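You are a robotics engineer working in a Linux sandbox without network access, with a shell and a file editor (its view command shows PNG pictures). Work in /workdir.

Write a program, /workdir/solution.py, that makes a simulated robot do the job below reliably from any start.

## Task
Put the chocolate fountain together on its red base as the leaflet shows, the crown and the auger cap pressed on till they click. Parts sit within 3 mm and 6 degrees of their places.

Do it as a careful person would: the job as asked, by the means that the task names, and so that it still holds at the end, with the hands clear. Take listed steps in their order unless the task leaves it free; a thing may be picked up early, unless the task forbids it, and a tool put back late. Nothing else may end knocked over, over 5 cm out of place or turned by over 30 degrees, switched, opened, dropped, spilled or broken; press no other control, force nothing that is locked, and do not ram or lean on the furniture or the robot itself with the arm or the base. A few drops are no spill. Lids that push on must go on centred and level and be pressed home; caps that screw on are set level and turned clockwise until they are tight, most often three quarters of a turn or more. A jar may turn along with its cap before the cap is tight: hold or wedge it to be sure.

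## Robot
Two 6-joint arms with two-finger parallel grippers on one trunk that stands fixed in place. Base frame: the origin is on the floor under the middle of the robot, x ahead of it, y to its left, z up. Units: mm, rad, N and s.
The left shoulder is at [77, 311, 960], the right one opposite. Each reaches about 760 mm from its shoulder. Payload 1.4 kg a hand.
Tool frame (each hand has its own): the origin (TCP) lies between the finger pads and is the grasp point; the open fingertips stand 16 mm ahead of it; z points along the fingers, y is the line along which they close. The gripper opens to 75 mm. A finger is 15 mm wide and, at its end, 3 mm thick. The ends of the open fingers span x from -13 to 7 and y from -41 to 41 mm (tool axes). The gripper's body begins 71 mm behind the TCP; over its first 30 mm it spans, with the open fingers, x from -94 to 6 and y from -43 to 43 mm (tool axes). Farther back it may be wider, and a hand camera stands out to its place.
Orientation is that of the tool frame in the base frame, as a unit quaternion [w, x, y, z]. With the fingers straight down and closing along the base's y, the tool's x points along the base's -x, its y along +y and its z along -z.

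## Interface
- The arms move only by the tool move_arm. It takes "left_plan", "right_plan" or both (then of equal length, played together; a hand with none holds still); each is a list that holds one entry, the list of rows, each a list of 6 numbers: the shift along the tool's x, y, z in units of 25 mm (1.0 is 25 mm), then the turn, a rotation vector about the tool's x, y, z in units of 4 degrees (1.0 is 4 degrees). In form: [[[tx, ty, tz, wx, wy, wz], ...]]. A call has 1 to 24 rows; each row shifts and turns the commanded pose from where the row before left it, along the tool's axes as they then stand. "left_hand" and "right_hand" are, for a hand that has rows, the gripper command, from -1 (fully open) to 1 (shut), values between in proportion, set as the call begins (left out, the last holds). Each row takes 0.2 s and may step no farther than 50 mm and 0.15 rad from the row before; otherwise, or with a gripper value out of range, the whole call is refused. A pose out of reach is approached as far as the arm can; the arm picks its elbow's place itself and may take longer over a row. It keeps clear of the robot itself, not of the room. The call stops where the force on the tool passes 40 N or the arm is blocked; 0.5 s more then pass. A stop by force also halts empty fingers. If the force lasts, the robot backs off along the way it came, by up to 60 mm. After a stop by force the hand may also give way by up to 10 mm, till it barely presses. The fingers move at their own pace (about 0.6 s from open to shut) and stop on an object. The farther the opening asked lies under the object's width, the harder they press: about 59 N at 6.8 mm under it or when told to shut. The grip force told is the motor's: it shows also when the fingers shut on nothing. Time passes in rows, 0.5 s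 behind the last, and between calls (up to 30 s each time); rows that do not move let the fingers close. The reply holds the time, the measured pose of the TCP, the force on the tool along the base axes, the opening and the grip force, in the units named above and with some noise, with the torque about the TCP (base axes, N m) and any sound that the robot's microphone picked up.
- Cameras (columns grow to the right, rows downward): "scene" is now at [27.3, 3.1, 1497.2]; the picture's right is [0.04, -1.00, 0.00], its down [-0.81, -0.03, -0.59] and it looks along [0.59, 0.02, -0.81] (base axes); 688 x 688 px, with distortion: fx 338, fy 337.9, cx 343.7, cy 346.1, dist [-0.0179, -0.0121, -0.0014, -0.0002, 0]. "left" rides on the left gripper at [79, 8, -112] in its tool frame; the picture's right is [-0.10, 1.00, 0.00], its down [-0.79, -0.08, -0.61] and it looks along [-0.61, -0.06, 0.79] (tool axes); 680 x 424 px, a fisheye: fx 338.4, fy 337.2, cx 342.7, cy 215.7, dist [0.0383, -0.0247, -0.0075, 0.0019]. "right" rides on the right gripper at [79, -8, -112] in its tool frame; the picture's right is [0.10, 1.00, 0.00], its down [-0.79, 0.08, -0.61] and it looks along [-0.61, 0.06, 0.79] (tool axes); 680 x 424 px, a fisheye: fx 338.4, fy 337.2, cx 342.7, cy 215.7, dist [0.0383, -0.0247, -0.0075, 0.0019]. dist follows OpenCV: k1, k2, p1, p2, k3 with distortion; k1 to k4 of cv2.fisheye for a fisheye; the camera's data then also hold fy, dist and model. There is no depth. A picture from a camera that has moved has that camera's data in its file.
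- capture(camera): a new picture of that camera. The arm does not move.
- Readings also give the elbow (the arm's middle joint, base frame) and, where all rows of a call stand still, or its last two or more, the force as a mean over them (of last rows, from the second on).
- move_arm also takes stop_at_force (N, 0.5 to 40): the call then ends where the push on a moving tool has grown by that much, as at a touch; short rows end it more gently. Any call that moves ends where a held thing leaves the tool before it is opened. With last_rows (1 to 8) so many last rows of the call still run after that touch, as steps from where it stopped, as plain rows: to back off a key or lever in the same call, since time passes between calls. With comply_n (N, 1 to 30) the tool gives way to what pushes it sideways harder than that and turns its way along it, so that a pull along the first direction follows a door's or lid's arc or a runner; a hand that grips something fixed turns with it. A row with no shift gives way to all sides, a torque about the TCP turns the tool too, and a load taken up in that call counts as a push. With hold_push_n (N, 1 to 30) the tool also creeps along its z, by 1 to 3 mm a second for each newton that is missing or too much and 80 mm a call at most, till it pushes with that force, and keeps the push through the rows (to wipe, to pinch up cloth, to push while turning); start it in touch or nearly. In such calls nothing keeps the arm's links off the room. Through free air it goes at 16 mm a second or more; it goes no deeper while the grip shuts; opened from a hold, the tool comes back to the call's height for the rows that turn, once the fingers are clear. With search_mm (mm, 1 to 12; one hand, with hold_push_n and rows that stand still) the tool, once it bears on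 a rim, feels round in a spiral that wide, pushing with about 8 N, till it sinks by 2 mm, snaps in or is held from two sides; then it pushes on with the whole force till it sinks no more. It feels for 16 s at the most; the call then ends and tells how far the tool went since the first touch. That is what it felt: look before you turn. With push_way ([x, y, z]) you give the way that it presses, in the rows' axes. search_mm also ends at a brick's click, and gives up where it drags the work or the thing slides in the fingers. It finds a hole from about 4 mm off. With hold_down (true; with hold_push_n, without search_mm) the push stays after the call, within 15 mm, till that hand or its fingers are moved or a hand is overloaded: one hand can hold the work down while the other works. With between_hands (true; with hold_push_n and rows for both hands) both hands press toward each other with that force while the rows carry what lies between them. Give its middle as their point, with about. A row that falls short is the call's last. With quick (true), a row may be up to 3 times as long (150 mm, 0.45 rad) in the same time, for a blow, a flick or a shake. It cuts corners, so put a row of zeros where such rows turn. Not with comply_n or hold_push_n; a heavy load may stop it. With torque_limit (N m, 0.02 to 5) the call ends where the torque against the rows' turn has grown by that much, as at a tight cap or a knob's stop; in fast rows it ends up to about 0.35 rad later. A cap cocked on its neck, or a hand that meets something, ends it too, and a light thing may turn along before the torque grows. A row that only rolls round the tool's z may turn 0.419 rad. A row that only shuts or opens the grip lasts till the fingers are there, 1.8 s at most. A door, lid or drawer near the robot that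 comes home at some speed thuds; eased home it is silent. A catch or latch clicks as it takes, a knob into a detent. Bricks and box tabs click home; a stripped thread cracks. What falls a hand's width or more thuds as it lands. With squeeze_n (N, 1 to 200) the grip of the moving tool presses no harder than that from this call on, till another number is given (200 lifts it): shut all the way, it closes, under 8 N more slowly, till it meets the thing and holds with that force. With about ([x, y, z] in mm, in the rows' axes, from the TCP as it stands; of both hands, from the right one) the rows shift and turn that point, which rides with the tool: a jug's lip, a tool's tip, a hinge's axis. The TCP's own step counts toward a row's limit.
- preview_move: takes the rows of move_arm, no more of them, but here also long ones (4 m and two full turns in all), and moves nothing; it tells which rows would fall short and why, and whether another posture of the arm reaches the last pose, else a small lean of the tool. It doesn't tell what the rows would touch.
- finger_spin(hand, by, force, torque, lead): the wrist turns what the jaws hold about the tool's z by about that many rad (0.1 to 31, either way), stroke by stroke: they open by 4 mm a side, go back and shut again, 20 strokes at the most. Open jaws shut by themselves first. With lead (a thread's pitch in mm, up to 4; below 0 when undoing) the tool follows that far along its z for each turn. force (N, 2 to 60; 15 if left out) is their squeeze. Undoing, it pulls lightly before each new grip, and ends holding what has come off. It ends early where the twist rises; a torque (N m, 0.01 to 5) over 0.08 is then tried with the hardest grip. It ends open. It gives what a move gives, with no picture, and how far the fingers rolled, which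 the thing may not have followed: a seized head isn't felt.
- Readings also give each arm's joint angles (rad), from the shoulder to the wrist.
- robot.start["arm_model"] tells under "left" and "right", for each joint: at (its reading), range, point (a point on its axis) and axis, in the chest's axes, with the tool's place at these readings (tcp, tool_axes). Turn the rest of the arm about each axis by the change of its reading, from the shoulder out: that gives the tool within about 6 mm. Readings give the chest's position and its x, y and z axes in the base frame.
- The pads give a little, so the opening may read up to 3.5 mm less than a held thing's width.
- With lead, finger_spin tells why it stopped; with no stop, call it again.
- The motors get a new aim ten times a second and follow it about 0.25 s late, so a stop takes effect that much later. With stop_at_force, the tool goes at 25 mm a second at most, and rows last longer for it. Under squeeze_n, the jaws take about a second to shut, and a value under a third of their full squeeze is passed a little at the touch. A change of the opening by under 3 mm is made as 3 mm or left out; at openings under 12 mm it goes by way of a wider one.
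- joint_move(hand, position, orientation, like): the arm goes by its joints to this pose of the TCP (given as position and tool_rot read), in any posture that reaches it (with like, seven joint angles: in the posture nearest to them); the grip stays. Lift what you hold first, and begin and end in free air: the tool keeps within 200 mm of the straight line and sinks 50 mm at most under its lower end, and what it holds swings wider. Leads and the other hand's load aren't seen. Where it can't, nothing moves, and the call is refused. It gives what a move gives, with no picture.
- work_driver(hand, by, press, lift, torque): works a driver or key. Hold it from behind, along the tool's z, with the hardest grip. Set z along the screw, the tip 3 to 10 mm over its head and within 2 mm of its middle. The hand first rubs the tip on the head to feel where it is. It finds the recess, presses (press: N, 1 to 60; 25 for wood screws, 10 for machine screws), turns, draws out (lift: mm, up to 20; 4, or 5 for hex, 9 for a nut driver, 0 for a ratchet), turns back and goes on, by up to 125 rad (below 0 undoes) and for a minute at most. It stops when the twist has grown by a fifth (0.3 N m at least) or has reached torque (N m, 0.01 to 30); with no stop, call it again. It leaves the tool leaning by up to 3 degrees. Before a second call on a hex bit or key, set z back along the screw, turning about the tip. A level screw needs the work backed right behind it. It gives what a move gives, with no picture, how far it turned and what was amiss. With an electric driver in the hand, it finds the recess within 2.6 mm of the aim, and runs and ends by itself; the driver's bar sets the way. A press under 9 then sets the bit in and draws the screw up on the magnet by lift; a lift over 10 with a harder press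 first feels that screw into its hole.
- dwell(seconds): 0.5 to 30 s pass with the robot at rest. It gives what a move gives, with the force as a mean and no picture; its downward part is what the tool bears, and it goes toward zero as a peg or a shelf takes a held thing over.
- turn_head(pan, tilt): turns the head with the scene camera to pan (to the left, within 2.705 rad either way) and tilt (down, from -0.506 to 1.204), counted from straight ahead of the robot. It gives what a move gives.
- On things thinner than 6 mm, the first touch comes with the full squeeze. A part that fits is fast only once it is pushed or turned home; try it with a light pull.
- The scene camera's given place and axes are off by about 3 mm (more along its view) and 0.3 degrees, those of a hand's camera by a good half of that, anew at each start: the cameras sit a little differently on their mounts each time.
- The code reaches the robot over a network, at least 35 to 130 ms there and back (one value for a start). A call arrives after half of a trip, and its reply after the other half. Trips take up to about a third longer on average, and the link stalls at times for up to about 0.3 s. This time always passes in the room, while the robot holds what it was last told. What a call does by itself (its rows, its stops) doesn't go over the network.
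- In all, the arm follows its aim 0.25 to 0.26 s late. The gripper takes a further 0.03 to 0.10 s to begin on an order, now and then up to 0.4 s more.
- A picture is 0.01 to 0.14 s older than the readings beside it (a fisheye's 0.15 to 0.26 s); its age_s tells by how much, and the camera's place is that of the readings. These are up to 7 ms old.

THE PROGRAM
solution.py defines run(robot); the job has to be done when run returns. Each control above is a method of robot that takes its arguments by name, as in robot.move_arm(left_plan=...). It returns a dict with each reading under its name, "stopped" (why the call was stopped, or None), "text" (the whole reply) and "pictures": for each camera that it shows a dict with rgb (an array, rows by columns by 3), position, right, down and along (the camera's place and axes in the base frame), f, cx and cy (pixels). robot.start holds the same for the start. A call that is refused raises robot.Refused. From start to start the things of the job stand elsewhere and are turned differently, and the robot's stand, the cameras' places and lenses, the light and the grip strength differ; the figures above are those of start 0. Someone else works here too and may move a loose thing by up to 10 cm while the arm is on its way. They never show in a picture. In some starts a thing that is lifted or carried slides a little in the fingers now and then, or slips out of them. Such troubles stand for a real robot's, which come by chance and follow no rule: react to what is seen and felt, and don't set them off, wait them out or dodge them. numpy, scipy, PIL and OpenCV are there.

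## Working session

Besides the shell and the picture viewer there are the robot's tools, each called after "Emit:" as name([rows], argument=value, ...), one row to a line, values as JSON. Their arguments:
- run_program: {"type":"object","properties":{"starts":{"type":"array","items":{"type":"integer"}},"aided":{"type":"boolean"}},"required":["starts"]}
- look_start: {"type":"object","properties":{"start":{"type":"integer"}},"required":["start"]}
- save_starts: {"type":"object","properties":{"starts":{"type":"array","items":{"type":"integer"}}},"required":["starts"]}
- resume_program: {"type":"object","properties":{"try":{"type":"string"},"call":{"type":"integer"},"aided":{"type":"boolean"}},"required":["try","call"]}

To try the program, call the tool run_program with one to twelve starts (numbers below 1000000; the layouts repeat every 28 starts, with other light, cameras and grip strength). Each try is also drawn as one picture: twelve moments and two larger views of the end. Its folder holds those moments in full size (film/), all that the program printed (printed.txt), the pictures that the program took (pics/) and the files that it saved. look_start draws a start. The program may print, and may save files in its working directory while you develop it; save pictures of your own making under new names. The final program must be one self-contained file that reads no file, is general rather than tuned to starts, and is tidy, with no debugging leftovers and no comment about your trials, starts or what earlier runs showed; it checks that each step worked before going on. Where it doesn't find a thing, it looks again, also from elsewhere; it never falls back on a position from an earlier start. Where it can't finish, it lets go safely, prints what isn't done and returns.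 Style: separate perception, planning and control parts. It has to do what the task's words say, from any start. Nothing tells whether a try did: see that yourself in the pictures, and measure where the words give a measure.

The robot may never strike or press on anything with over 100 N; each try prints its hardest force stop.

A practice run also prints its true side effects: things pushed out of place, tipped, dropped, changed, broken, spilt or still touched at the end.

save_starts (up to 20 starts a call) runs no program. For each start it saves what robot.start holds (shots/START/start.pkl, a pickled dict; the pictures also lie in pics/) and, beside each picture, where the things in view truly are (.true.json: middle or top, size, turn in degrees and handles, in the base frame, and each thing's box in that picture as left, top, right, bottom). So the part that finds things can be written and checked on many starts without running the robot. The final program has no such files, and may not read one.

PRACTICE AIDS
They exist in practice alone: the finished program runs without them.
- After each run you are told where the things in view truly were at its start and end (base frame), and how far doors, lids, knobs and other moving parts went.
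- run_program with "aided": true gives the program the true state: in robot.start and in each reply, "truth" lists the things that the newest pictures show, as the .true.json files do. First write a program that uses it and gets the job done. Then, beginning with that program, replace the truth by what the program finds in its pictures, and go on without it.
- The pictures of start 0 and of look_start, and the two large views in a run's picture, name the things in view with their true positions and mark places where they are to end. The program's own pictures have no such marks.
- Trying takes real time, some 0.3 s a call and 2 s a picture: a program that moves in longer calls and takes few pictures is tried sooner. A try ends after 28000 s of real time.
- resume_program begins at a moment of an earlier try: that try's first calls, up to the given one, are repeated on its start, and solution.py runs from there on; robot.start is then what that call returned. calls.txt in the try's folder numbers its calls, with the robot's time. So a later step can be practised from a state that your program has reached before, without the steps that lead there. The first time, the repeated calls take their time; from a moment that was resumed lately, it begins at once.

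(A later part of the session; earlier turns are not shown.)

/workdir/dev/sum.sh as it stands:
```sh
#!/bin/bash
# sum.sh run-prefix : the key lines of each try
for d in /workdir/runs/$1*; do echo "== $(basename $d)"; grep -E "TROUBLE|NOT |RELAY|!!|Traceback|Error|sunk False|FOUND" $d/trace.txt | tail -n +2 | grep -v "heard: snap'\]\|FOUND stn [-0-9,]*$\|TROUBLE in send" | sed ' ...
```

```bash
cd /workdir; cat src/4_planning.py
```

```text
# ============================================================== Planning

FINGERTIP = np.array([7.0, 0.0, 16.0])
OPEN = 75.0


@dataclass(frozen=True)
class Step:
    """How a part is gripped and where it belongs."""
    kind: str
    width: float    # of the part where the fingers close on it
    grip: float     # height of the fingertips over the part's foot
    depth: float    # how far they reach past its axis
    tilts: tuple    # of the hand, in degrees, best first
    hover: float    # height of its foot over the table: clear of all that is built,
    gates: dict     # where it meets each part that it fits closely,
    seat: float     # and at rest
    clicks: bool = False

    @property
    def opening(self):
        return np.clip(self.width + 14, 38, OPEN)

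    def dislike(self, tilt):
        """What it costs to grip with another tilt than the best."""
        return 0.5 * np.sqrt(abs(tilt / DEG - self.tilts[0]) / 5)

    def grasp(self, yaw, tilt):
        """The tool's pose in the part's frame; a steep hand takes a tall part higher up."""
        rotation = hand_rotation(yaw, tilt)
        depth = self.depth + np.interp(tilt / DEG, [-30, 0, 45, 75], [-11, -6, 0, 3.5])
        height = self.grip if tilt > 47 * DEG else max(self.grip, SHAPES[self.kind].height - 35)
        height += 10 * max(0, -np.sin(tilt))
        return frame(np.cross(rotation[..., 1], UP) * depth + UP * height - rotation @ FINGERTIP, rotation)


LEAFLET = [
    Step("basin", 43.6, 10, 2, (45, 38, 50), 100, {"base": 70.5}, 58),
    Step("auger", 10, 129, 4, (55, 48, 62, 70), 112, {"base": 83.5}, 72),
    Step("tower", 35, 62, 8, (58, 50, 66, 74), 245, {"auger": 194, "basin": 87.5}, 72),
    Step("large tier", 42.5, 16.5, 1, (54,), 245, {"tower": 192.8}, 105),
    Step("spacer", 43.6, 3, 2, (48, 43), 245, {"tower": 205.5}, 132.5),
    Step("medium tier", 42.5, 16.5, 1, (50, 45, 54), 245, {"tower": 192.8}, 136),
    Step("spacer", 43.6, 3, 2, (48, 43), 245, {"tower": 205.5}, 163.5),
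    Step("small tier", 42.5, 16.5, 1, (50, 45, 54), 245, {"tower": 192.8}, 167.5),
    Step("crown", 56, 15, 1, (50, 45, 54), 245, {"tower": 205.5}, 195.5, clicks=True),
    Step("cap", 21.2, 6, 3, (48, 43), 245, {"auger": 229.5}, 218, clicks=True),
]
STEP_OF = {step.kind: step for step in LEAFLET}


def backed_off(tool, distance):
    return frame(tool[..., :3, 3] - distance * tool[..., :3, 2], tool[..., :3, :3])


def raised(pose, height):
    return frame(pose[..., :3, 3] + UP * height, pose[..., :3, :3])


def heading(tool):
    return np.arctan2(tool[..., 1, 2], tool[..., 0, 2])


def carrying(held, spot, yaw, axis=UP):
    """The tool's pose that puts a held part's foot on a spot, with the part along an axis."""
    level = aligning(held[:3, 2], UP)
    rotation = aligning(UP, axis) @ turn(np.multiply.outer(yaw - heading(level), UP)) @ level
    return frame(spot - rotation @ held[:3, 3], rotation)


@functools.cache
def hand_points(gap):
    """Points all over the hand, in the tool frame."""
    points = []
    for piece, spacing in zip(hand_pieces(gap), (8, 8, 16, 24, 12, 16)):
        corners = piece[ConvexHull(piece).simplices]
        shares = np.array([(a, b, 12 - a - b) for a in range(13) for b in range(13 - a)]) / 12
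        dense = np.vstack([piece, (shares @ corners).reshape(-1, 3)])
        points += [piece, dense[np.unique(dense // spacing, axis=0, return_index=True)[1]]]
    return np.vstack(points)


class Obstacles:
    """What one arm has to keep clear of, now or once some parts have moved to other poses."""

    FAR = 60.0

    def __init__(self, world, clutter, arm, ignore=(), moved=None, other_arm=True):
        self.arm, self.clutter = arm, clutter
        poses = {part: world.pose(part) for part in world.parts if part.parent is not arm} | (moved or {})
        self.bodies = [(part.shape, inverse(pose)) for part, pose in poses.items() if part not in ignore]
        self.load = [apply(world.held(part), part.shape.surface(12))
                     for part in world.carried(arm) if part not in ignore]
        self.hulls, self.balls = [], []
        for other in world.arms.values():
            if other_arm and other is not arm:
                self.hulls += [ConvexHull(apply(world.pose(other), piece)).equations
                               for piece in hand_pieces(other.gap)]
                self.balls += zip(*link_balls(other.kinematics, other.q))

    def distance(self, points):
        """From each point to the nearest thing on the table, or to the other arm."""
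        result = np.full(points.shape[:-1], np.inf) if self.clutter is None else self.clutter.distance(points)
        for shape, back in self.bodies:
            own = points @ back[:3, :3].T + back[:3, 3]
            near = np.abs(own - UP * shape.height / 2).max(-1) < max(shape.radius, shape.height / 2) + 2 * self.FAR
            result[near] = np.minimum(result[near], shape.distance(own[near]))
        for planes in self.hulls:
            result = np.minimum(result, (points @ planes[:, :3].T + planes[:, 3]).max(-1) - 10)
        for centre, radius in self.balls:
            result = np.minimum(result, np.linalg.norm(points - centre, axis=-1) - radius - 10)
        return result

    def clearance(self, q, gap, table=True):
        """The room round the arm, its hand and its load in each posture."""
        hand = apply(self.arm.true_tool(q), np.vstack([hand_points(round(gap))] + self.load))
        centres, radii = link_balls(self.arm.kinematics, q)
        plate = np.linalg.norm(np.maximum(PLATE[0] - hand, hand - PLATE[1]).clip(0), axis=-1) - 6
        rooms = [self.distance(hand), plate, self.distance(centres) - radii, centres[..., 2] - radii - TABLE]
        if table:
            rooms.append(hand[..., 2] - TABLE)
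        return np.minimum(np.concatenate(rooms, -1).min(-1), self.FAR)

    def cost(self, tools, gap, room=25, least=4, table=False):
        """How awkward each row of tool poses is; infinite where it is out of reach or too tight."""
        q = self.arm.joints_for(tools)
        margin = np.nan_to_num(self.arm.kinematics.margin(q), nan=-1).min(-1)
        cost, able = np.full(margin.shape, np.inf), margin > 0
        if able.any():
            clearance = self.clearance(q[able], gap, table).min(-1)
            bend = np.abs(np.cos(q[able][..., 4])).max(-1)
            cost[able] = np.where(clearance < least, np.inf, 6 * (1 - clearance / room).clip(0) ** 2
                                  + 2 * (1 - margin[able] / 0.3).clip(0) ** 2 + bend ** 2)
        return cost


@dataclass
class Transfer:
    """Which hand takes a part and how, and where on the table it sets it down if not on the stack."""
    cost: float
    part: Part
    step: Step
    side: str
    tilt: float
    yaw: float
    stopover: np.ndarray = None


class Planner:
    """Chooses grips, viewpoints and paths."""

    YAWS = np.arange(-150, 151, 6) * DEG
    STEEP = (36, 20, 0, -18, -30)
    APPROACH = 45
    TIGHT = 4       # the cost from which a grip is worth avoiding

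    def __init__(self, world):
        self.world, self.clutter = world, None
        self.tried = []     # the transfers that have been begun

    def obstacles(self, side, **options):
        return Obstacles(self.world, self.clutter, self.world.arms[side], **options)

    @staticmethod
    def parked(side):
        outward = 1 if side == "left" else -1
        return frame([320, 450 * outward, 1010], hand_rotation(-10 * DEG * outward, 22 * DEG))

    def before(self, grasp):
        """Where the hand waits before it goes in for a grasp."""
        return raised(backed_off(grasp, self.APPROACH), 10)

    def lookouts(self, part, step, grasp):
        """Poses, best first, for a look at a part from where the hand cannot meet it, were it moved."""
        before = self.before(grasp)
        top = apply(self.world.pose(part), part.shape.surface(8))[:, 2].max()
        rise = top + 10 - apply(before, hand_points(round(step.opening)))[:, 2].min()
        return [raised(before, rise), before] if rise > 5 else [before]

    def grasp_costs(self, side, part, step, grasps, moved=None):
        """What it costs to reach for a part with each of some tool poses."""
        beneath = [part.parent, *self.world.carried(part.parent)] if isinstance(part.parent, Part) else []
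        return self.obstacles(side, ignore=[part, *beneath], moved=moved).cost(
            np.stack([self.before(grasps), grasps, raised(grasps, self.APPROACH)], 1), step.opening)

    def place_costs(self, side, part, step, stack, held):
        """For each yaw, what it costs to lower a held part on to the stack and to watch that."""
        foot = self.world.pose(stack[0])[:3, 3]
        seated = carrying(held, foot + UP * step.seat, self.YAWS)
        tools = np.stack([raised(seated, step.hover - step.seat + 5), seated, backed_off(seated, 60)], 1)
        own = self.obstacles(side, ignore=[part, *stack], other_arm=False).cost(tools, step.opening)
        views, costs = self.watch_costs(opposite(side), step, foot, ignore=[part], other_arm=False)
        return own + np.minimum((costs + self.parallax_cost(side, self.YAWS[:, None], heading(views))).min(1), 12)

    @staticmethod
    def parallax_cost(side, yaw, watcher_yaw):
        apart = (yaw - watcher_yaw) * (1 if side == "right" else -1)
        return ((apart - 105 * DEG) / (30 * DEG)) ** 2

    def viewpoints(self, side, target, distances, elevations):
        """Tool poses from which the hand's camera has a target in front of its fingers."""
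        distance, elevation, yaw = box(distances, np.multiply(elevations, DEG), self.YAWS[::2]).T
        rotation = hand_rotation(yaw, 62 * DEG - elevation)
        eye = target - distance[:, None] * hand_rotation(yaw, 90 * DEG - elevation)[..., 2]
        return frame(eye - rotation @ self.world.arms[side].mount[:3, 3], rotation), distance, elevation

    def watch_costs(self, side, step, foot, **options):
        target = foot + UP * (np.mean(list(step.gates.values())) + step.seat + step.grip) / 2
        tools, distance, elevation = self.viewpoints(side, target, (250, 290, 340, 400), (12, 20, 28, 36))
        costs = self.obstacles(side, **options).cost(tools[:, None], OPEN, room=45, least=25, table=True)
        return tools, costs + (distance - 250) / 100 + np.abs(elevation - 20 * DEG) / (20 * DEG)

    def watch(self, side, step, foot):
        """Poses, best first, from which a hand can watch the other one at work over a foot."""
        holder = self.world.arms[opposite(side)]
        tools, costs = self.watch_costs(side, step, foot)
        costs += self.parallax_cost(holder.side, heading(self.world.pose(holder)), heading(tools))
        return ranked(tools, costs)

    def overlook(self, side, target, yaw):
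        """Poses, best first, that look down on a target from a safe height, at about a yaw."""
        tools, distance, elevation = self.viewpoints(side, target, (330, 390, 450), (40, 50, 60))
        costs = self.obstacles(side).cost(tools[:, None], OPEN, room=60, least=50, table=True)
        return ranked(tools, costs + (distance - 330) / 100 + ((heading(tools) - yaw) / (30 * DEG)) ** 2)

    def grips(self, part, step, tilts, moved=None):
        """Yields, for each hand and tilt, the best way there is to take a part."""
        for tilt, side in itertools.product(np.multiply(tilts, DEG), SIDES):
            costs = self.grasp_costs(side, part, step, self.world.pose(part) @ step.grasp(self.YAWS, tilt), moved)
            if np.isfinite(costs).any():
                yield Transfer(costs.min(), part, step, side, tilt, self.YAWS[costs.argmin()])

    def transfers(self, part, step, stack):
        """Ways to bring a part to the stack with one grip."""
        options = list(self.grips(part, step, step.tilts))
        for option in options:
            held = inverse(step.grasp(0, option.tilt))
            option.cost += self.place_costs(option.side, part, step, stack, held).min() + step.dislike(option.tilt)
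        return [option for option in options if option.cost < np.inf]

    def handy_spots(self, part, step, stack, moved=None):
        """Free spots on the table, and what it will cost to take a part from each to the stack."""
        spots = box(np.arange(280, 640, 24), np.arange(-400, 401, 24), [TABLE])
        foot = self.world.pose(stack[0])[:3, 3]
        room = np.minimum(self.clutter.free_round(spots), self.world.room(spots))
        room = np.minimum(room, np.linalg.norm(spots - foot, axis=1) - SHAPES["basin"].radius) - part.shape.radius
        order = np.argsort(-np.minimum(room, 45) + 0.03 * np.linalg.norm(spots - [400, 0, TABLE], axis=1))[:40]
        spots, room = spots[order[room[order] > 8]], room[order[room[order] > 8]]
        tilt, costs = step.tilts[0] * DEG, np.full(len(spots), np.inf)
        for side in SIDES if len(spots) else ():
            onward = self.place_costs(side, part, step, stack, inverse(step.grasp(0, tilt))).min()
            takes = [self.grasp_costs(side, part, step, frame(spot) @ step.grasp(self.YAWS[::2], tilt), moved).min()
                     for spot in spots]
            costs = np.minimum(costs, np.add(takes, onward))
        return spots, costs + 3 * (1 - room / 30).clip(0) ** 2

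    def set_down(self, side, part, step, held, spots, costs):
        """The best of the spots for a held part: its cost, and the tool's pose there."""
        best = np.inf, None
        for i in np.argsort(costs):
            if costs[i] >= best[0]:
                break
            tools = carrying(held, spots[i], self.YAWS)
            total = costs[i] + self.grasp_costs(side, part, step, tools)
            if total.min() < best[0]:
                best = total.min(), tools[total.argmin()]
        return best

    def relays(self, part, step, stack, moved=None):
        """Ways to move a part to a spot from which one grip brings it to the stack."""
        options = list(self.grips(part, step, step.tilts[:1] + self.STEEP))
        spots, costs = self.handy_spots(part, step, stack, moved) if options else (None, None)
        for option in options:
            held = inverse(step.grasp(0, option.tilt))
            cost, tool = self.set_down(option.side, part, step, held, spots, costs)
            option.cost += cost + 2 + step.dislike(option.tilt)
            option.stopover = None if tool is None else (tool @ held)[:3, 3]
        return [option for option in options if option.cost < np.inf]

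    def rescues(self, part, step, stack, moved):
        """Ways to get a part out now that will be shut in once other parts have moved."""
        later = np.inf
        for option in self.grips(part, step, step.tilts + self.STEEP, moved):
            later = min(later, option.cost)
            if later < self.TIGHT:
                return []
        if all(option.cost > later - 1 for option in self.grips(part, step, step.tilts[:1] + self.STEEP)):
            return []
        return self.relays(part, step, stack, moved)

    def novel(self, options):
        """The options, best first; one that was tried in vain counts as worse."""
        def cost(option):
            same = [old for old in self.tried if (old.part, old.side) == (option.part, option.side)]
            return option.cost + sum(0.4 + 1.2 * (old.tilt == option.tilt) for old in same)
        return sorted(options, key=cost)

    def next_transfers(self, loose, stack, look_ahead):
        """Yields what to carry next, best first: a part that the stack would shut in, or else the next part."""
        steps, base, moved = LEAFLET[len(stack) - 1:], self.world.pose(stack[0]), {}
        known = [(part, step) for part, step in zip(loose, steps) if part in self.world.parts]
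        for part, step in known if look_ahead else ():
            if moved:
                yield from self.novel(self.rescues(part, step, stack, moved))
            moved[part] = raised(base, step.seat)
        parts = [part for part, step in known if step.kind == steps[0].kind]
        parts = [part for part in parts if part.parent is stack[0]] or parts
        direct = self.novel(option for part in parts for option in self.transfers(part, steps[0], stack))
        yield from (option for option in direct if option.cost < self.TIGHT + 1)
        relays = [option for part in parts for option in self.relays(part, steps[0], stack)]
        yield from self.novel(relays + [option for option in direct if option.cost >= self.TIGHT + 1])

    def paths(self, side, goal, gap, ignore=()):
        """Yields free paths to a tool pose as lists of postures, the more direct ones first."""
        arm, obstacles = self.world.arms[side], self.obstacles(side, ignore=ignore)
        ends = np.array([arm.q, arm.joints_for(goal)])
        if not np.isfinite(ends).all():
            return
        tools, end_rooms = arm.true_tool(ends), obstacles.clearance(ends, gap)
        inward = unit((arm.kinematics.foot - tools[:, :3, 3]) * [1, 1, 0])
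        routes = [ends]
        for height, pull in itertools.product((840, 900, 960, 1020, 1070), (0, 70, 140, 220, -80)):
            places = np.c_[tools[:, :2, 3], np.maximum(tools[:, 2, 3], height)] + pull * inward
            vias = arm.joints_for(frame(places, tools[:, :3, :3]))
            able = np.nan_to_num(arm.kinematics.margin(vias), nan=-1) > 0
            routes += [np.vstack([ends[:1], vias[used], ends[1:]])
                       for used in ([0], [1], [0, 1]) if able[used].all()]
        candidates = []
        for route in routes:
            q = np.vstack([np.linspace(a, b, 2 + int(np.abs(b - a).max() / 0.035))[1:]
                           for a, b in itertools.pairwise(route)])
            steps = np.diff(np.vstack([tools[:1, :3, 3], arm.true_tool(q)[:, :3, 3]]), axis=0)
            candidates.append((q, np.cumsum(np.linalg.norm(steps, axis=1))))
        candidates.sort(key=lambda candidate: candidate[1][-1])
        for room in (30, 16, 9):
            for q, run in candidates:
                needed = np.minimum(end_rooms[0] + 0.2 * run, end_rooms[1] + 0.2 * (run[-1] - run)) - 4
                needed = np.minimum(needed, room)
                if all(np.all(obstacles.clearance(q[some], gap) >= needed[some])
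                       for some in (slice(0, None, 4), slice(None))):
                    yield q


def opposite(side):
    return SIDES[1 - SIDES.index(side)]


def ranked(poses, costs):
    order = np.argsort(costs)
    return poses[order[np.isfinite(costs[order])]]
```

```bash
cd /workdir; cat src/5_control.py
```

```text
# ============================================================== Control

class Trouble(Exception):
    """Something did not go as planned."""


class NoPath(Trouble):
    """A move was not begun, as there is no way to its goal."""


class Eyes:
    """Takes pictures and fits the world to them."""

    def __init__(self, robot, world):
        self.robot, self.world = robot, world

    def picture(self, camera):
        view = View(camera, self.robot.capture(camera=camera)["pictures"][camera])
        self.world.read_view(view)
        return view

    def recognise(self, views):
        """The parts that the views show where they are expected."""
        return {part for view in views for part, fit in self.world.observe(view).items() if fit.good}

    def look(self, *cameras):
        return self.recognise([self.picture(camera) for camera in cameras])


class Arm:
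    """Moves an arm's tool to true poses.

    Every move starts from the reading, so that repeating it takes up what the soft joints left."""

    STILL = [0.0] * 6
    STIFFNESS = np.array([80, 80, 80, 12, 12, 12])    # of the joints, in N m per rad

    def __init__(self, robot, world, planner, side):
        self.robot, self.world, self.planner, self.side = robot, world, planner, side
        self.state = world.arms[side]
        self.lead = np.zeros(6)     # how far the joints' commands have got ahead since the arm last travelled
        self.opening = OPEN         # what the fingers were last opened to
        self.snapped = False

    @property
    def pose(self):
        return self.world.pose(self.state)

    @staticmethod
    def rows_through(poses):
        steps = inverse(poses[:-1]) @ poses[1:]
        return np.c_[steps[:, :3, 3] / 25, rotvec(steps[:, :3, :3]) / (4 * DEG)].tolist()

    def commands(self, postures, stride):
        """The commanded poses, one to a row, that lead through the postures; slower at both ends."""
        poses = self.state.kinematics.tool(np.vstack([self.state.q, postures]) + self.lead) @ self.state.leftover
        places, rotations = poses[:, :3, 3], Rotation.from_matrix(poses[:, :3, :3])
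        lengths = np.maximum(np.linalg.norm(np.diff(places, axis=0), axis=1),
                             300 * (rotations[:-1].inv() * rotations[1:]).magnitude()) + 1e-6
        run, marks = np.r_[0, np.cumsum(lengths)], [0]
        while marks[-1] < run[-1]:
            marks.append(marks[-1] + min(stride, 9 + 0.45 * min(marks[-1], run[-1] - marks[-1])))
        marks = np.minimum(np.array(marks) * run[-1] / marks[-1], run[-1])
        return frame(interp1d(run, places, axis=0)(marks), Slerp(run, rotations)(marks).as_matrix())

    def send(self, rows, opening=None):
        """Plays rows, and lets the arm come to rest."""
        rows = rows + [self.STILL] * 2
        options = {} if opening is None else {self.side + "_hand": 1 - 2 * opening / OPEN}
        self.opening = opening or self.opening
        for first in range(0, len(rows), 24):
            try:
                reply = self.robot.move_arm(**{self.side + "_plan": [rows[first:first + 24]]}, **options)
            except self.robot.Refused as refusal:
                raise Trouble(f"the {self.side} arm refused to move: {refusal}") from refusal
            self.world.read(reply)
            self.snapped |= any(word in line for line in reply["text"].splitlines() if "heard" in line
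                                for word in ("snap", "click"))
            if reply["stopped"] or "out of reach" in reply["text"]:
                raise Trouble(f"the {self.side} arm stopped short: {reply['stopped'] or 'out of reach'}")

    def allows(self, poses):
        """Whether the robot itself finds that it can go through the poses."""
        rows = self.rows_through(poses[np.r_[0:len(poses) - 1:1 + len(poses) // 23, -1]])
        try:
            return "every row is in reach" in self.robot.preview_move(**{self.side + "_plan": [rows]})["text"]
        except self.robot.Refused:
            return False

    def travel(self, goals, opening=None):
        """Goes by a free path to the first of the poses that it can get to."""
        self.lead = np.zeros(6)
        for goal in goals:
            for path in itertools.islice(self.planner.paths(self.side, goal, max(self.state.gap, opening or 0)), 4):
                poses = self.commands(path, 34)
                if self.allows(poses):
                    return self.send(self.rows_through(poses), opening)
        raise NoPath(f"the {self.side} arm finds no free path")

    def park(self):
        parked = self.planner.parked(self.side)
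        if np.linalg.norm(self.pose[:3, 3] - parked[:3, 3]) > 40:
            self.travel([parked])

    def shift(self, change):
        """Moves the joints' commands by a change, in a straight line."""
        command = self.state.q + self.lead + change
        try:
            self.send(self.rows_through(self.commands(self.state.q + change, 15)))
        finally:
            self.lead = command - self.state.q

    def way_to(self, pose):
        change = self.state.joints_for(pose) - self.state.q
        if not np.isfinite(change).all():
            raise Trouble(f"the {self.side} arm cannot reach that far")
        return change

    def reach(self, pose):
        self.shift(self.way_to(pose))

    def settle(self, pose, tolerance):
        """Moves till the tool is within the tolerance of a pose."""
        for _ in range(5):
            if np.abs(apply(inverse(pose) @ self.pose, [[0, 0, 0], [0, 0, -60]])).max() < tolerance:
                break
            self.reach(pose)

    def press(self, pose, forces):
        """Bears straight down at a pose with growing force till something snaps, and lets up again."""
        start = self.state.q + self.lead
        try:
            for force in forces:
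                spring = (force - self.state.push) * self.state.levers / self.STIFFNESS
                self.state.push = force
                self.shift(0.6 * self.way_to(pose) - spring)
                if self.snapped:
                    break
        finally:
            self.state.push = 0.0
            self.shift(start - self.state.q - self.lead)

    def grip(self, opening):
        self.send([self.STILL] * 2, opening)


class Hand(Arm):
    """Takes parts and lowers them along lines.

    A line is a function that gives the latest estimate of a frame at the table's height, with z along the line."""

    def __init__(self, robot, world, planner, eyes, side):
        super().__init__(robot, world, planner, side)
        self.eyes = eyes
        self.stall = 0.0    # how far the hand was told to go down since it last did

    @property
    def part(self):
        return next(iter(self.world.carried(self.state)), None)

    def aim_at(self, part):
        view = self.eyes.picture(self.side)
        if part not in self.eyes.recognise([view]):
            self.world.loosen(part, ON_TABLE)
            if part not in self.eyes.recognise([view]):
                self.world.miss(part)
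                raise Trouble(f"the {part.kind} is not where it was")

    def pick(self, transfer):
        part, step, planner = transfer.part, transfer.step, self.planner

        def grasp():
            return self.world.pose(part) @ step.grasp(transfer.yaw, transfer.tilt)

        self.travel(planner.lookouts(part, step, grasp()), step.opening)
        planner.tried.append(transfer)
        self.aim_at(part)
        self.settle(planner.before(grasp()), 2.5)
        self.reach(backed_off(grasp(), 14))
        self.aim_at(part)
        self.settle(raised(grasp(), 1), 1.5)
        self.settle(grasp(), 0.9)
        self.grip(0)
        if not -5 < self.state.gap - step.width < 3:
            self.world.loosen(part, ON_TABLE)
            raise Trouble(f"the fingers missed the {part.kind}")
        self.world.take(part, self.state)

    def inspect(self, *others, afresh=False):
        """Finds how the held part sits in the fingers; returns all parts that were seen."""
        part, views = self.part, [self.eyes.picture(camera) for camera in (self.side, *others)]
        self.world.loosen(part, HELD_CREEP)
        seen = set() if afresh else self.eyes.recognise(views[:1])
        if part not in seen:
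            self.world.retake(part, views)
            seen = self.eyes.recognise(views[:1])
        if part not in seen:
            self.world.take(part, self.state, doubt=3)
            seen = self.eyes.recognise(views[:1])
        seen |= self.eyes.recognise(views[1:])
        if part not in seen:
            raise Trouble(f"the {part.kind} does not show between the fingers")
        return seen

    def grip_height(self):
        """How far up the held part the fingers are."""
        return inverse(self.world.held(self.part))[2, 3]

    def standing(self, line):
        """How far up the line the held part's foot is, and how far beside it."""
        x, y, z = (inverse(line()) @ self.world.pose(self.part))[:3, 3]
        return z, np.hypot(x, y)

    def steer(self, line, drop):
        """Moves the held part down by drop, and on to the line."""
        pose, height = self.world.pose(self.part), self.standing(line)[0]
        lean = np.cross(pose[:3, 2], line()[:3, 2])
        righting = turn(lean * ramp(np.linalg.norm(lean), 0.4 * DEG, 1.2 * DEG))
        self.reach(frame(apply(line(), [UP * (height - drop)])[0], righting) @ frame(-pose[:3, 3]) @ self.pose)
        sunk = height - self.standing(line)[0]
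        self.stall = 0.0 if drop > 0 and sunk > max(1, 0.6 * drop) else max(0.0, self.stall + drop - sunk)

    def glide(self, line, height):
        """Moves the held part up or down the line to about a height, unless it lands on something."""
        for _ in range(14):
            over = self.standing(line)[0] - height
            if abs(over) < 3 or over > 0 and self.stall > 12:
                break
            self.steer(line, np.clip(0.9 * over, -25, 25))

    def ease(self, line):
        """Takes back most of the push that has built up."""
        if self.stall > 4:
            self.steer(line, 2 - self.stall)
        self.stall = 0.0

    def thread(self, line, gate, watch):
        """Brings the held part's foot past a narrow fit, starting anew where it lands on a rim."""
        for attempt in range(6):
            self.glide(line, gate + 8)
            watch(afresh=attempt > 0)
            for _ in range(14):
                height, aside = self.standing(line)
                over = height - gate
                if over < -2.5:
                    return
                if self.stall > 10:
                    break
                lined_up = aside < 0.6 and over < 3.5 or over < -0.8
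                self.steer(line, over + 4 if lined_up else np.clip(over - 1.5, 0.5, 4))
                if attempt:
                    watch()
            self.ease(line)
            self.steer(line, -6)
        raise Trouble(f"the {self.part.kind} does not find its way on")

    def sink(self, line, seat, watch):
        """Lowers the held part till it rests; returns whether that is at its seat."""
        for patience in (12, 20, 35):
            for _ in range(24):
                over = self.standing(line)[0] - seat
                if over < -2 or over < 2.5 and self.stall > 4:
                    return True
                if self.stall > patience:
                    break
                self.steer(line, np.clip(0.8 * over - 1, 4, 8 if self.stall > 6 else 25))
            self.ease(line)
            watch(afresh=True)
        return False

    def release(self, step, pose, parent):
        """Lets go of the held part, which is to come to rest at a pose, and backs off."""
        start = self.pose
        self.world.put(self.part, pose, SETTLING, parent)
        self.grip(step.opening)
        self.reach(backed_off(start, 60))
```

```bash
cd /workdir; cat src/6_job.py; cat dev/wrap.py; cat build.sh; cat dev/lib.py
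```

```text
# ============================================================== The job

class Assembly:
    """Finds the parts and mounts them one by one."""

    ATTEMPTS = 9    # moves that may pass without a part being mounted
    PRESSING = np.arange(3, 28, 3)

    def __init__(self, robot):
        self.world = World(robot.start)
        self.planner, self.eyes = Planner(self.world), Eyes(robot, self.world)
        self.hands = {side: Hand(robot, self.world, self.planner, self.eyes, side) for side in SIDES}
        self.base, self.stand, self.background = Part("base"), Part("stand"), None
        self.stack, self.loose = [self.base], [Part(step.kind) for step in LEAFLET]
        for side in SIDES:
            self.world.fit_fingers(View(side, robot.start["pictures"][side]))

    @property
    def step(self):
        return LEAFLET[len(self.stack) - 1]

    def built(self, kind):
        return next(part for part in self.stack if part.kind == kind)

    def axis(self, kind):
        """The line along a part of the stack."""
        part, seat = self.built(kind), STEP_OF[kind].seat if kind in STEP_OF else 0
        return lambda: self.world.pose(part) @ frame(-UP * seat)

    # ---------------------------------------------------------- keeping track of the parts

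    def missing(self):
        return [part for part in [self.base, *self.loose] if part not in self.world.parts]

    def search(self, view):
        """Looks in a view for the parts that are missing or no longer where they were."""
        world, fits = self.world, self.world.observe(view)
        doubted = [part for part, fit in fits.items() if not fit.good and part.parent is None and part.kind in COLOURS]
        if world.carried(self.base):
            doubted = [part for part in doubted if part is not self.base]
            in_sight = [fits[part] for part in self.stack if part in fits]
            if in_sight and good_share(in_sight) < 0.5:
                world.follow(view, self.base)
        wanted = [self.stand if part.kind == "auger" else part for part in self.missing()]
        places = {part: world.pose(part) for part in doubted}
        for part in places:
            world.forget(part)
        wanted = [part for part in dict.fromkeys([*places, *wanted]) if part not in world.parts]
        if wanted:
            for part in Survey(world, view).find(wanted):
                if part in places:
                    world.put(part, places[part], ON_TABLE)
        for part in self.missing():
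            if part.kind == "auger" and self.stand in world.parts:
                world.put(part, raised(world.pose(self.stand), 10), ON_PEG, self.stand)

    def look_round(self, thorough, attempt):
        """Looks over the table with both hands' cameras, which also tells the arms' errors."""
        middle = np.mean([self.world.pose(part)[:3, 3] for part in self.world.carried(None)] or [[450, 0, TABLE]], 0)
        middle[0] += (0, -130, 110)[attempt % 3]
        for hand, inward in zip(self.hands.values(), (-1, 1)):
            for yaw, aside in ((40, -100), (5, 0), (75, 60), (95, -150))[:3 if thorough else 4]:
                if hand.part is None and (thorough or self.missing()):
                    with contextlib.suppress(Trouble):
                        target = middle + [0, aside * inward, 0]
                        hand.travel(self.planner.overlook(hand.side, target, yaw * inward * DEG)[:6])
                    self.search(self.eyes.picture(hand.side))
            hand.park()

    def review(self, attempt):
        """Clears the view and checks from above where everything is."""
        for hand in self.hands.values():
            hand.park()
        scene, first = self.eyes.picture("scene"), self.background is None
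        self.search(scene)
        if first or self.missing():
            self.planner.clutter = Survey(self.world, scene).clutter(self.background)
            self.look_round(first, attempt)
            self.world.observe(scene)
        self.planner.clutter = Survey(self.world, scene).clutter(self.background)
        self.background = self.background or self.planner.clutter
        if self.base in self.missing() or all(part in self.missing() for part in self.loose
                                              if part.kind == self.step.kind):
            raise Trouble("cannot find: " + ", ".join(part.kind for part in self.missing()))

    def in_place(self, part):
        """Whether the part, as last seen, sits where the present step wants it."""
        placed = inverse(self.world.pose(self.base)) @ self.world.pose(part)
        off = np.linalg.norm(placed[:3, 3] - UP * (self.step.seat + 1))
        return off < 3 and angle_between(placed[:3, 2], UP) < 6 * DEG

    def shows_after_release(self, part):
        views = [self.eyes.picture(side) for side in SIDES]
        if part in self.eyes.recognise(views):
            return True
        self.world.loosen(part, ASKEW)
        return part in self.eyes.recognise(views)

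    # ---------------------------------------------------------- moving the parts

    def lift(self, hand):
        """Raises a held part clear of the table or of the stack."""
        if self.base in self.world.parts and hand.standing(self.axis("base"))[1] < 25:
            hand.glide(self.axis("base"), self.step.hover + 5)
        else:
            start = hand.pose
            for height in (6, 15, self.planner.APPROACH):
                hand.reach(raised(start, height))

    def set_down(self, hand, spot=None):
        """Stands the held part on the table, at a given spot or at a handy one."""
        part, step = hand.part, STEP_OF[hand.part.kind]
        spots, costs = self.planner.handy_spots(part, step, self.stack) if spot is None else ([spot], [0])
        tool = self.planner.set_down(hand.side, part, step, self.world.held(part), spots, np.minimum(costs, 50))[1]
        if tool is None:
            raise Trouble(f"there is no room to set the {part.kind} down")
        hand.travel([raised(tool, self.planner.APPROACH)])
        hand.inspect(afresh=True)
        self.lower(hand, (tool @ self.world.held(part))[:3, 3])

    def lower(self, hand, spot):
        """Lets the held part down on to a spot on the table below it."""
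        part, line = hand.part, functools.partial(frame, np.r_[spot[:2], TABLE])
        hand.sink(line, 0, hand.inspect)
        hand.ease(line)
        hand.release(STEP_OF[part.kind], frame(np.r_[self.world.pose(part)[:2, 3], TABLE]), None)
        hand.aim_at(part)

    def mount(self, hand):
        """Lowers the held part on to the stack while the other hand's camera watches."""
        world, step, part, watcher = self.world, self.step, hand.part, self.hands[opposite(hand.side)]

        def watch(afresh=False):
            for other in self.stack:
                wobbles = afresh and other.kind in step.gates and other is not self.base
                world.loosen(other, WOBBLE if wobbles else STACK_CREEP)
            if hand.inspect(watcher.side, afresh=afresh).isdisjoint(self.stack):
                raise Trouble("the fountain is not where it was")

        foot = world.pose(self.base)[:3, 3]
        costs = self.planner.place_costs(hand.side, part, step, self.stack, world.held(part))
        hand.travel(ranked(carrying(world.held(part), foot + UP * (step.hover + 5), self.planner.YAWS), costs)[:4])
        watcher.travel(self.planner.watch(watcher.side, step, foot)[:8], OPEN)
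        watch(afresh=True)
        hand.snapped, hand.stall = False, 0.0
        for kind, gate in step.gates.items():
            line = self.axis(kind)
            hand.thread(line, gate, watch)
        seated = hand.sink(line, step.seat, watch)
        hand.ease(line)
        near = hand.standing(line)[0] < step.seat + 10
        if step.clicks and near and not hand.snapped:
            hand.press(hand.pose, self.PRESSING)
        if not near or step.clicks and not hand.snapped:
            raise Trouble(f"the {part.kind} does not go home")
        hand.release(step, line() @ frame(UP * step.seat), self.base)
        if not (self.in_place(part) if self.shows_after_release(part) else seated):
            if not hand.snapped:
                raise Trouble(f"the {part.kind} does not sit in its place")
        self.add_to_stack(part)

    def add_to_stack(self, part):
        self.loose[self.loose.index(part)] = self.loose[0]
        del self.loose[0]
        self.stack.append(part)
        if part.kind == "tower":    # it has righted the auger
            self.world.put(self.built("auger"), self.world.pose(part), ON_PEG, self.base)

    def pick_next(self, attempt):
        """Grips the part that is to be carried next; returns the hand and the transfer."""
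        for transfer in self.planner.next_transfers(self.loose, self.stack, look_ahead=attempt < 4):
            with contextlib.suppress(NoPath):
                self.hands[transfer.side].pick(transfer)
                return self.hands[transfer.side], transfer
        raise Trouble(f"the {self.step.kind} is out of reach")

    def advance(self, attempt):
        """Carries one part on to the stack, or to a better place on the table."""
        self.review(attempt)
        for hand in self.hands.values():
            if hand.part:
                once_more = hand.part.kind == self.step.kind and attempt % 2
                return self.mount(hand) if once_more else self.set_down(hand)
        hand, transfer = self.pick_next(attempt)
        gripped_at, on_table = hand.grip_height(), self.world.pose(hand.part)[2, 3] < TABLE + 3
        self.lift(hand)
        hand.inspect(afresh=True)
        if on_table and hand.grip_height() > gripped_at + 12:
            self.lower(hand, self.world.pose(hand.part)[:3, 3])
            raise Trouble(f"the {transfer.part.kind} has slid in the fingers")
        if transfer.stopover is None:
            self.mount(hand)
        else:
            self.set_down(hand, transfer.stopover)
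            self.planner.tried.clear()

    def withdraw(self, hand):
        """Gets a hand out from among the things after any trouble."""
        hand.lead, hand.stall = np.zeros(6), 0.0
        if hand.part:
            hand.grip(0)
            if hand.state.gap > 4:
                return self.lift(hand)
            self.world.forget(hand.part)
        if hand.state.gap < hand.opening - 4:
            hand.grip(hand.opening)
        if self.planner.obstacles(hand.side).clearance(hand.state.q, hand.state.gap) < 20:
            hand.reach(self.planner.before(hand.pose))

    def tries(self, action, *arguments):
        """Does an action, and clears the hands if it goes wrong."""
        try:
            action(*arguments)
        except Trouble as trouble:
            print("Trouble:", trouble)
            for hand in self.hands.values():
                with contextlib.suppress(Trouble):
                    self.withdraw(hand)

    def run(self):
        attempt = 0
        while self.loose and attempt < self.ATTEMPTS:
            left = len(self.loose)
            self.tries(self.advance, attempt)
            attempt = attempt + 1 if len(self.loose) == left else 0
        for hand in 3 * list(self.hands.values()):
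            self.tries(self.set_down, hand) if hand.part else self.tries(hand.park)
        if self.loose:
            print("Not mounted:", ", ".join(part.kind for part in self.loose))
        else:
            print("The fountain is together.")


def run(robot):
    Assembly(robot).run()


# ---- dev only: record and trace
import pickle as _pk, time as _tm, traceback as _tb, os as _os
np.set_printoptions(suppress=True,precision=1,linewidth=220)
_T=[None]; _CNT=[0]
def trace(*a):
    print('[%d]'%_CNT[0],*a,file=_T[0],flush=True)
class _Rec:
    def __init__(s,r):
        s._r=r; s.start=r.start; s.Refused=r.Refused; s.log=[('start',{},{k:v for k,v in r.start.items()})]
    def __getattr__(s,name):
        f=getattr(s._r,name)
        def g(**kw):
            _CNT[0]+=1
            rep=f(**kw); d={k:v for k,v in rep.items() if k!='pictures'}
            d['pictures']={c:{k:v for k,v in p.items() if k!='rgb'} for c,p in (rep.get('pictures') or {}).items()}
            s.log.append((name,kw,d))
            extra=[l for l in rep['text'].split('\n') if not l.startswith(('left_','right_','time','chest','head','left j','right j','taken','every row'))]
            if extra or rep.get('stopped'): trace('   !!',name,rep.get('stopped'),extra)
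            return rep
        return g
def _hook(cls,name,before=None,after=None):
    f=getattr(cls,name,None)
    if f is None: return
    def g(self,*a,**k):
        if before: before(self,*a,**k)
        try: r=f(self,*a,**k)
        except Trouble as e:
            if not getattr(e,'seen',0): trace('TROUBLE in',name,':',e); e.seen=1
            raise
        if after: after(self,r,*a,**k)
        return r
    setattr(cls,name,g)
def _short(k): return {'large tier':'lar','medium tier':'med','small tier':'sml','basin':'bsn','stand':'stn'}.get(k,k[:3])
_FOCUS=set(); _ALL=[True]
def _obs(w,r,view): trace('   see',view.camera[:2],' '.join('%s%s:%.0f%s'%('' if f.good else '!',_short(p.kind),100*f.quality,'/s%.0f'%f.surprise if f.surprise>8 else '') for p,f in r.items() if _ALL[0] or view.camera=='scene' or p.kind in _FOCUS))
def _v(x,n=1): return ','.join('%.*f'%(n,v) for v in x)
def _lead(h): return (h.state.kinematics.tool(h.state.q+h.lead)-h.state.kinematics.tool(h.state.q))[:3,3]
def _steer(h,r,line,drop):
    seen=inverse(line())@h.world.pose(h.part)
    trace('  steer %.1f h=%.1f off %s ln %s stall %.1f lead %s F %s'%(drop,seen[2,3],_v(seen[:2,3]),_v(seen[:2,2]/DEG),h.stall,_v(_lead(h)),_v(h.state.force,0)))
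def _insp(h,r,*a,**kw):
    k=h.world.held(h.part); trace('  held',_v(np.r_[k[:3,3],np.arctan2(-k[0,2],-k[2,2])/DEG]),'gap',h.state.gap,'at',_v(h.world.pose(h.part)[:3,3]))
def _shift(h,r,*a):
    if h.state.push or _PR[0]: trace('  push',h.state.push,'part',_v(h.world.pose(h.part)[:3,3]),'ln',_v(h.world.pose(h.part)[:2,2]/DEG),'lead',_v(_lead(h)),'F',_v(h.state.force))
_PR=[0]
def _focus(*kinds): _FOCUS.clear(); _FOCUS.update(kinds); _ALL[0]=False
def _stack(A,*a,**k):
    W=A.world
    trace('STACK base',_v(W.pose(A.base)[:3,3]),*['| %s %s %.1f'%(_short(p.kind),_v((inverse(W.pose(A.base))@W.pose(p))[:3,3]),angle_between(W.pose(p)[:3,2],UP)/DEG) for p in A.stack[1:][-3:]],'t=%.0f'%(_tm.time()-_T0[0]))
_SNAP={}; _T0=[0]; _LAST={}
def _snap(w,view):
    key=lambda t: t if t is None or isinstance(t,str) else t.side if isinstance(t,ArmState) else id(t)
    _SNAP.setdefault(view.n,dict(camera=view.camera,mean=w.belief.mean.copy(),cov=w.belief.cov.astype(np.float64),blocks={key(k):v for k,v in w.belief.blocks.items()},
        parts=[(id(p),p.kind,p.nominal.copy(),key(p.parent)) for p in w.parts],arms={s:{k:getattr(a,k) for k in('reading','q','lag','weight','levers','push','leftover','gap','force')} for s,a in w.arms.items()}))
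def _review(A,r,*a):
    new=[p for p in A.world.carried(None) if np.linalg.norm(A.world.pose(p)[:3,3]-_LAST.get(p,0))>4]
    _LAST.update({p:A.world.pose(p)[:3,3] for p in new})
    if new: trace('FOUND',*['%s %s'%(_short(p.kind),_v(A.world.pose(p)[:3,3],0)) for p in new])
    _SNAP['review',_CNT[0]]=A.planner.clutter.heights.astype(np.uint8)
def install():
    _hook(Eyes,'picture',after=lambda s,r,c:setattr(r,'n',_CNT[0]))
    _hook(World,'observe',before=_snap,after=_obs)
    _hook(Arm,'travel',after=lambda s,r,*a,**k: trace(' travel',s.side,_v(s.pose[:3,3],0),'yaw %.0f tilt %.0f'%(heading(s.pose)/DEG,angle_between(s.pose[:3,2],-UP)/DEG)))
    _hook(Arm,'grip',after=lambda s,r,o: trace(' grip',s.side,o,'gap',s.state.gap,'at',_v(s.pose[:3,3]),'lead',_v(_lead(s))))
    for n in ('reach','send','park'): _hook(Arm,n)
    _hook(Arm,'shift',after=_shift); _hook(Arm,'press',before=lambda *a:_PR.__setitem__(0,1),after=lambda *a:_PR.__setitem__(0,0))
    _hook(Hand,'steer',after=_steer); _hook(Hand,'inspect',after=_insp); _hook(Hand,'aim_at')
    _hook(Assembly,'review',before=lambda *a,**k:_ALL.__setitem__(0,True),after=_review)
    _hook(Hand,'pick',before=lambda h,t:_focus(t.part.kind) or trace('PICK',t.part.kind,_v(h.world.pose(t.part)[:3,3],0),t.side,'tilt %.0f yaw %.0f cost %.1f'%(t.tilt/DEG,t.yaw/DEG,t.cost),'' if t.stopover is None else 'RELAY to '+_v(t.stopover,0)))
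    _hook(Assembly,'mount',before=lambda A,h:_focus(A.step.kind,*A.step.gates) or trace('MOUNT',A.step.kind),after=_stack)
    _hook(Assembly,'set_down',before=lambda *a:trace('SETDOWN')); _hook(Assembly,'advance'); _hook(Assembly,'withdraw',before=lambda A,h:trace('WITHDRAW',h.side,h.state.gap))
    _hook(Assembly,'shows_after_release',after=lambda A,r,p:(r and A.in_place(p)) or trace('NOT SEEN SEATED',r)); _hook(World,'follow',after=lambda w,r,*a:trace('NOT THERE, follow',r))
    _hook(Assembly,'lower',before=lambda *a:trace('LOWER')); _hook(Hand,'thread',after=lambda A,r,*a:trace(' threaded'))
    _hook(Hand,'sink',after=lambda A,r,*a:trace(' sunk',r))
_run=run
def run(robot):
    _T[0]=open('trace.txt','w'); install(); rec=_Rec(robot); _T0[0]=_tm.time()
    try: (_DEV or _run)(rec)
    except Exception: print(_tb.format_exc()[-300:]); trace(_tb.format_exc())
    finally:
        _pk.dump(rec.log,open('log.pkl','wb')); _pk.dump(_SNAP,open('snap.pkl','wb')); print('wall %.0f cpu %.0f'%(_tm.time()-_T0[0],_tm.process_time()))
_DEV=None
#!/bin/bash
cd /workdir; cat src/[0-8]_*.py > solution.py; [ "$1" = dev ] && cat dev/wrap.py >> solution.py; python3 -c "import ast;ast.parse(open('solution.py').read())"; wc -l solution.py
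import glob,pickle,time,json,os,sys
for _f in sorted(glob.glob('/workdir/src/[0-8]_*.py')): exec(compile(open(_f).read(),_f,'exec'))
np.set_printoptions(suppress=True,precision=2,linewidth=200)
NAMES={'fountain base':'base','fountain basin':'basin','fountain auger':'auger','fountain tower':'tower','large tier':'large tier','medium tier':'medium tier','small tier':'small tier','tier spacer':'spacer','fountain crown':'crown','auger cap':'cap'}
def truth_parts(things):
    out=[]
    for t in things:
        if t['name'] in NAMES:
            out.append((NAMES[t['name']],np.array([t['centre'][0],t['centre'][1],t['foot_top_z'][0]])))
            if t['name']=='fountain auger': out.append(('stand',np.array([t['centre'][0],t['centre'][1],730.])))
    return out
def overlay(world,view,fits=None,k=2,dots=True):
    im=cv2.resize((255*(view.rgb[...,::-1]/255.)**0.85).astype(np.uint8),None,fx=k,fy=k,interpolation=cv2.INTER_CUBIC)
    hidden=world.hider(world.pose(view)[:3,3]); labels=[]
    for p in world.parts:
        P,_=world.lines(view,p,hidden)
        if not len(P): continue
        uv=view.pixels(apply(inverse(world.pose(view))@world.pose(p),P)); f=(fits or {}).get(p)
        col=(0,255,255) if f is None else (255,0,255) if f.good else (0,0,255)
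        if dots:
            for u in uv: cv2.circle(im,tuple(np.round(((u+.5)*k-.5)*8).astype(int)),5,col,-1,cv2.LINE_AA,3)
        if f: labels.append((uv.mean(0)*k,'%.2f'%f.quality))
    if view.fisheye: im=np.ascontiguousarray(im[::-1,::-1])
    for u,t in labels:
        if view.fisheye: u=np.array(im.shape[1::-1])-u
        cv2.putText(im,t,tuple(u.astype(int)),0,0.45,(255,0,0),1,cv2.LINE_AA)
    return im
def sheet(ims,cols,path):
    h=max(i.shape[0] for i in ims);w=max(i.shape[1] for i in ims)
    ims=[cv2.copyMakeBorder(i,0,h-i.shape[0],0,w-i.shape[1],0) for i in ims]
    while len(ims)%cols: ims.append(np.zeros_like(ims[0]))
    cv2.imwrite(path,np.vstack([np.hstack(ims[i:i+cols]) for i in range(0,len(ims),cols)]))
_RUNS={}
def rundir(run):
    g=sorted(glob.glob('/workdir/runs/%s*'%run)); return g[0]
def getrun(run):
    if run not in _RUNS:
        d=rundir(run); _RUNS[run]=(d,pickle.load(open(d+'/log.pkl','rb')),pickle.load(open(d+'/snap.pkl','rb')) if os.path.exists(d+'/snap.pkl') else None)
    return _RUNS[run]
def picfile(d,L,n):
    F=sorted((f for f in glob.glob(d+'/pics/*.png') if int(os.path.basename(f).split('_')[0])>0),key=lambda f:int(os.path.basename(f).split('_')[0]))
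    return F[sum(1 for e in L[:n] if e[0]=='capture')]
def getview(run,n):
    d,L,_=getrun(run); cam=L[n][1]['camera']; pic=dict(L[n][2]['pictures'][cam]); pic['rgb']=cv2.imread(picfile(d,L,n))[...,::-1]
    return View(cam,pic)
def load(run,n):
    "world as it was just before the picture of call n was fitted"
    d,L,S=getrun(run); s=S[n]; W=World(L[0][2]); parts={i:Part(k,nom) for i,k,nom,_ in s['parts']}
    for i,k,nom,par in s['parts']: parts[i].parent=None if par is None else W.arms[par] if par in SIDES else parts[par]
    W.parts=list(parts.values()); W.belief.mean,W.belief.cov=s['mean'].copy(),s['cov'].copy(); W.belief.blocks={parts.get(k,k):v for k,v in s['blocks'].items()}
    for sd,a in s['arms'].items(): W.arms[sd].__dict__.update(a)
    v=getview(run,n); W.read_view(v)
    return W,v
def crop_to(W,v,im,kind,k,size):
    p=[p for p in W.parts if p.kind==kind]; p=max(p,key=lambda p:(p.parent is not None,-np.linalg.norm(W.pose(p)[:3,3]-W.pose(v)[:3,3])))
    u=v.pixels(apply(inverse(W.pose(v))@W.pose(p),[[0,0,p.shape.height/2]]))[0]*k
    if v.fisheye: u=np.array(im.shape[1::-1])-u
    return cv2.getRectSubPix(im,size,tuple(map(float,u)))
def reviewed(run,k=0):
    "world, planner and scene view after the k-th review"
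    d,L,S=getrun(run); key=sorted(n for n in S if isinstance(n,tuple))[k]
    W,v=load(run,max(n for n in S if not isinstance(n,tuple) and n<=key[1] and S[n]['camera']=='scene'))
    W.observe(v); P=Planner(W); P.clutter=Survey(W,v).clutter(); return W,P,v
def clutter_image(W,C):
    h=cv2.applyColorMap(np.clip(C.heights*1.6,0,255).astype(np.uint8),cv2.COLORMAP_TURBO); h[(C.inland>0)]=(60,110,60)
    h=cv2.resize(h,None,fx=3,fy=3,interpolation=cv2.INTER_NEAREST)
    for p in W.parts:
        q=W.pose(p)[:3,3]; cv2.circle(h,(int((q[1]+620)/2+1),int((q[0]-130)/2+1)),int(p.shape.radius/2),(255,255,255) if p.kind!='cap' else (255,0,255),1)
    return h[::-1,::-1]
```

```bash
cd /workdir/dev; ./sum.sh 015 130; cat t_opts.py t_clut.py t_plan.py
```

```text
== 015_start30
[345] T: aim_at : the medium tier is not where it was
[348] FOUND med 482,-150,730
== 015_start33
[30] T: aim_at : the basin is not where it was
[33] FOUND bsn 528,310,730
[605] NOT SEEN SEATED True
== 015_start34
[30] T: aim_at : the basin is not where it was
[33] FOUND bsn 525,155,730
[370] NOT SEEN SEATED True
[370] T: mount : the medium tier does not sit in its place
== 015_start35
== 015_start36
== 015_start39
[164] T: advance : the tower has slid in the fingers
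[580] PICK cap 653,-262,730 right tilt -30 yaw -114 cost 9.8 RELAY to 328,-88,730
[622] FOUND cap 328,-89,731
== 015_start41
[374] T: aim_at : the spacer is not where it was
[378] FOUND spa 262,98,730
== 015_start46
[582] T: advance : the cap is out of reach
== 015_start49
[27] PICK crown 279,48,730 right tilt 20 yaw 150 cost 3.9 RELAY to 280,-136,730
[68] FOUND cro 280,-136,730
[415] T: travel : the right arm finds no free path
[415] PICK spacer 230,306,730 right tilt 48 yaw 90 cost 4.4 RELAY to 472,-136,730
[415] PICK spacer 230,306,730 left tilt -30 yaw -72 cost 4.9 RELAY to 448,200,730
[457] FOUND spa 448,199,730
== 015_start50
[27] T: advance : the basin is out of reach
== 015_start52
== 015_start54
from lib import *
run,k,nst=sys.argv[1],int(sys.argv[2]),int(sys.argv[3])
W,P,v=reviewed(run,k); base=[p for p in W.parts if p.kind=='base'][0]
stack=[base]+sorted(W.carried(base),key=lambda p:W.pose(p)[2,3]); loose=[]
for st in LEAFLET[len(stack)-1:]: loose.append([p for p in W.parts if p.kind==st.kind and p not in loose+stack][0])
for o in itertools.islice(P.next_transfers(loose,stack,False),nst):
    g=W.pose(o.part)@o.step.grasp(o.yaw,o.tilt); n=len(list(itertools.islice(P.paths(o.side,P.before(g),o.step.opening),4)))
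    print(o.part.kind,o.side,round(o.tilt/DEG),round(o.yaw/DEG),'%.1f'%o.cost,o.stopover,'paths',n)
from lib import *
ims=[]
for r in sys.argv[1].split(','):
    W,P,v=reviewed(r,1)
    ims+=[cv2.resize(v.rgb[200:500,60:630,::-1].astype(np.uint8),None,fx=1.2,fy=1.2),clutter_image(W,P.clutter)]
sheet(ims,2,'a.png')
from lib import *
for n in sys.argv[1].split(','):
    W,P,v=reviewed(n.split(':')[0],int((n+':1').split(':')[1]))
    base=[p for p in W.parts if p.kind=='base'][0]; stack=[base]; out=[]; t=time.time(); foot=W.pose(base)[:3,3]
    loose=[]
    for st in LEAFLET:
        c=[p for p in W.parts if p.kind==st.kind and p not in loose]
        if not c: c=[Part(st.kind)]; W.put(c[0],frame([400,0,-3000]),ON_TABLE,base); out.append('(%s unseen)'%st.kind)
        loose.append(c[0])
    for it in range(16):
        if not loose: break
        st=LEAFLET[len(stack)-1]
        o=list(itertools.islice(P.next_transfers(loose,stack,True),1)) if W.pose(loose[0])[2,3]>0 else []
        if o and o[0].stopover is not None:
            out.append('RELAY %s %s->%s %s%d %.1f'%(o[0].part.kind,W.pose(o[0].part)[:2,3].round(),o[0].stopover[:2].round(),o[0].side[0],round(o[0].tilt/DEG),o[0].cost)); W.put(o[0].part,frame(o[0].stopover),ON_TABLE); continue
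        part=o[0].part if o else loose[0]
        if not o or o[0].cost>1.5: out.append('%s:%s'%(st.kind[:3],'%s%d %.1f'%(o[0].side[0],round(o[0].tilt/DEG),o[0].cost) if o else 'NONE%s'%W.pose(part)[:2,3].round()))
        i=loose.index(part); loose[i]=loose[0]; loose.pop(0)
        W.put(part,frame(foot+UP*st.seat),ON_TABLE,base); stack.append(part)
    print(n,foot[:2].round(),'%.0fs'%(time.time()-t),' | '.join(out),flush=True)
```

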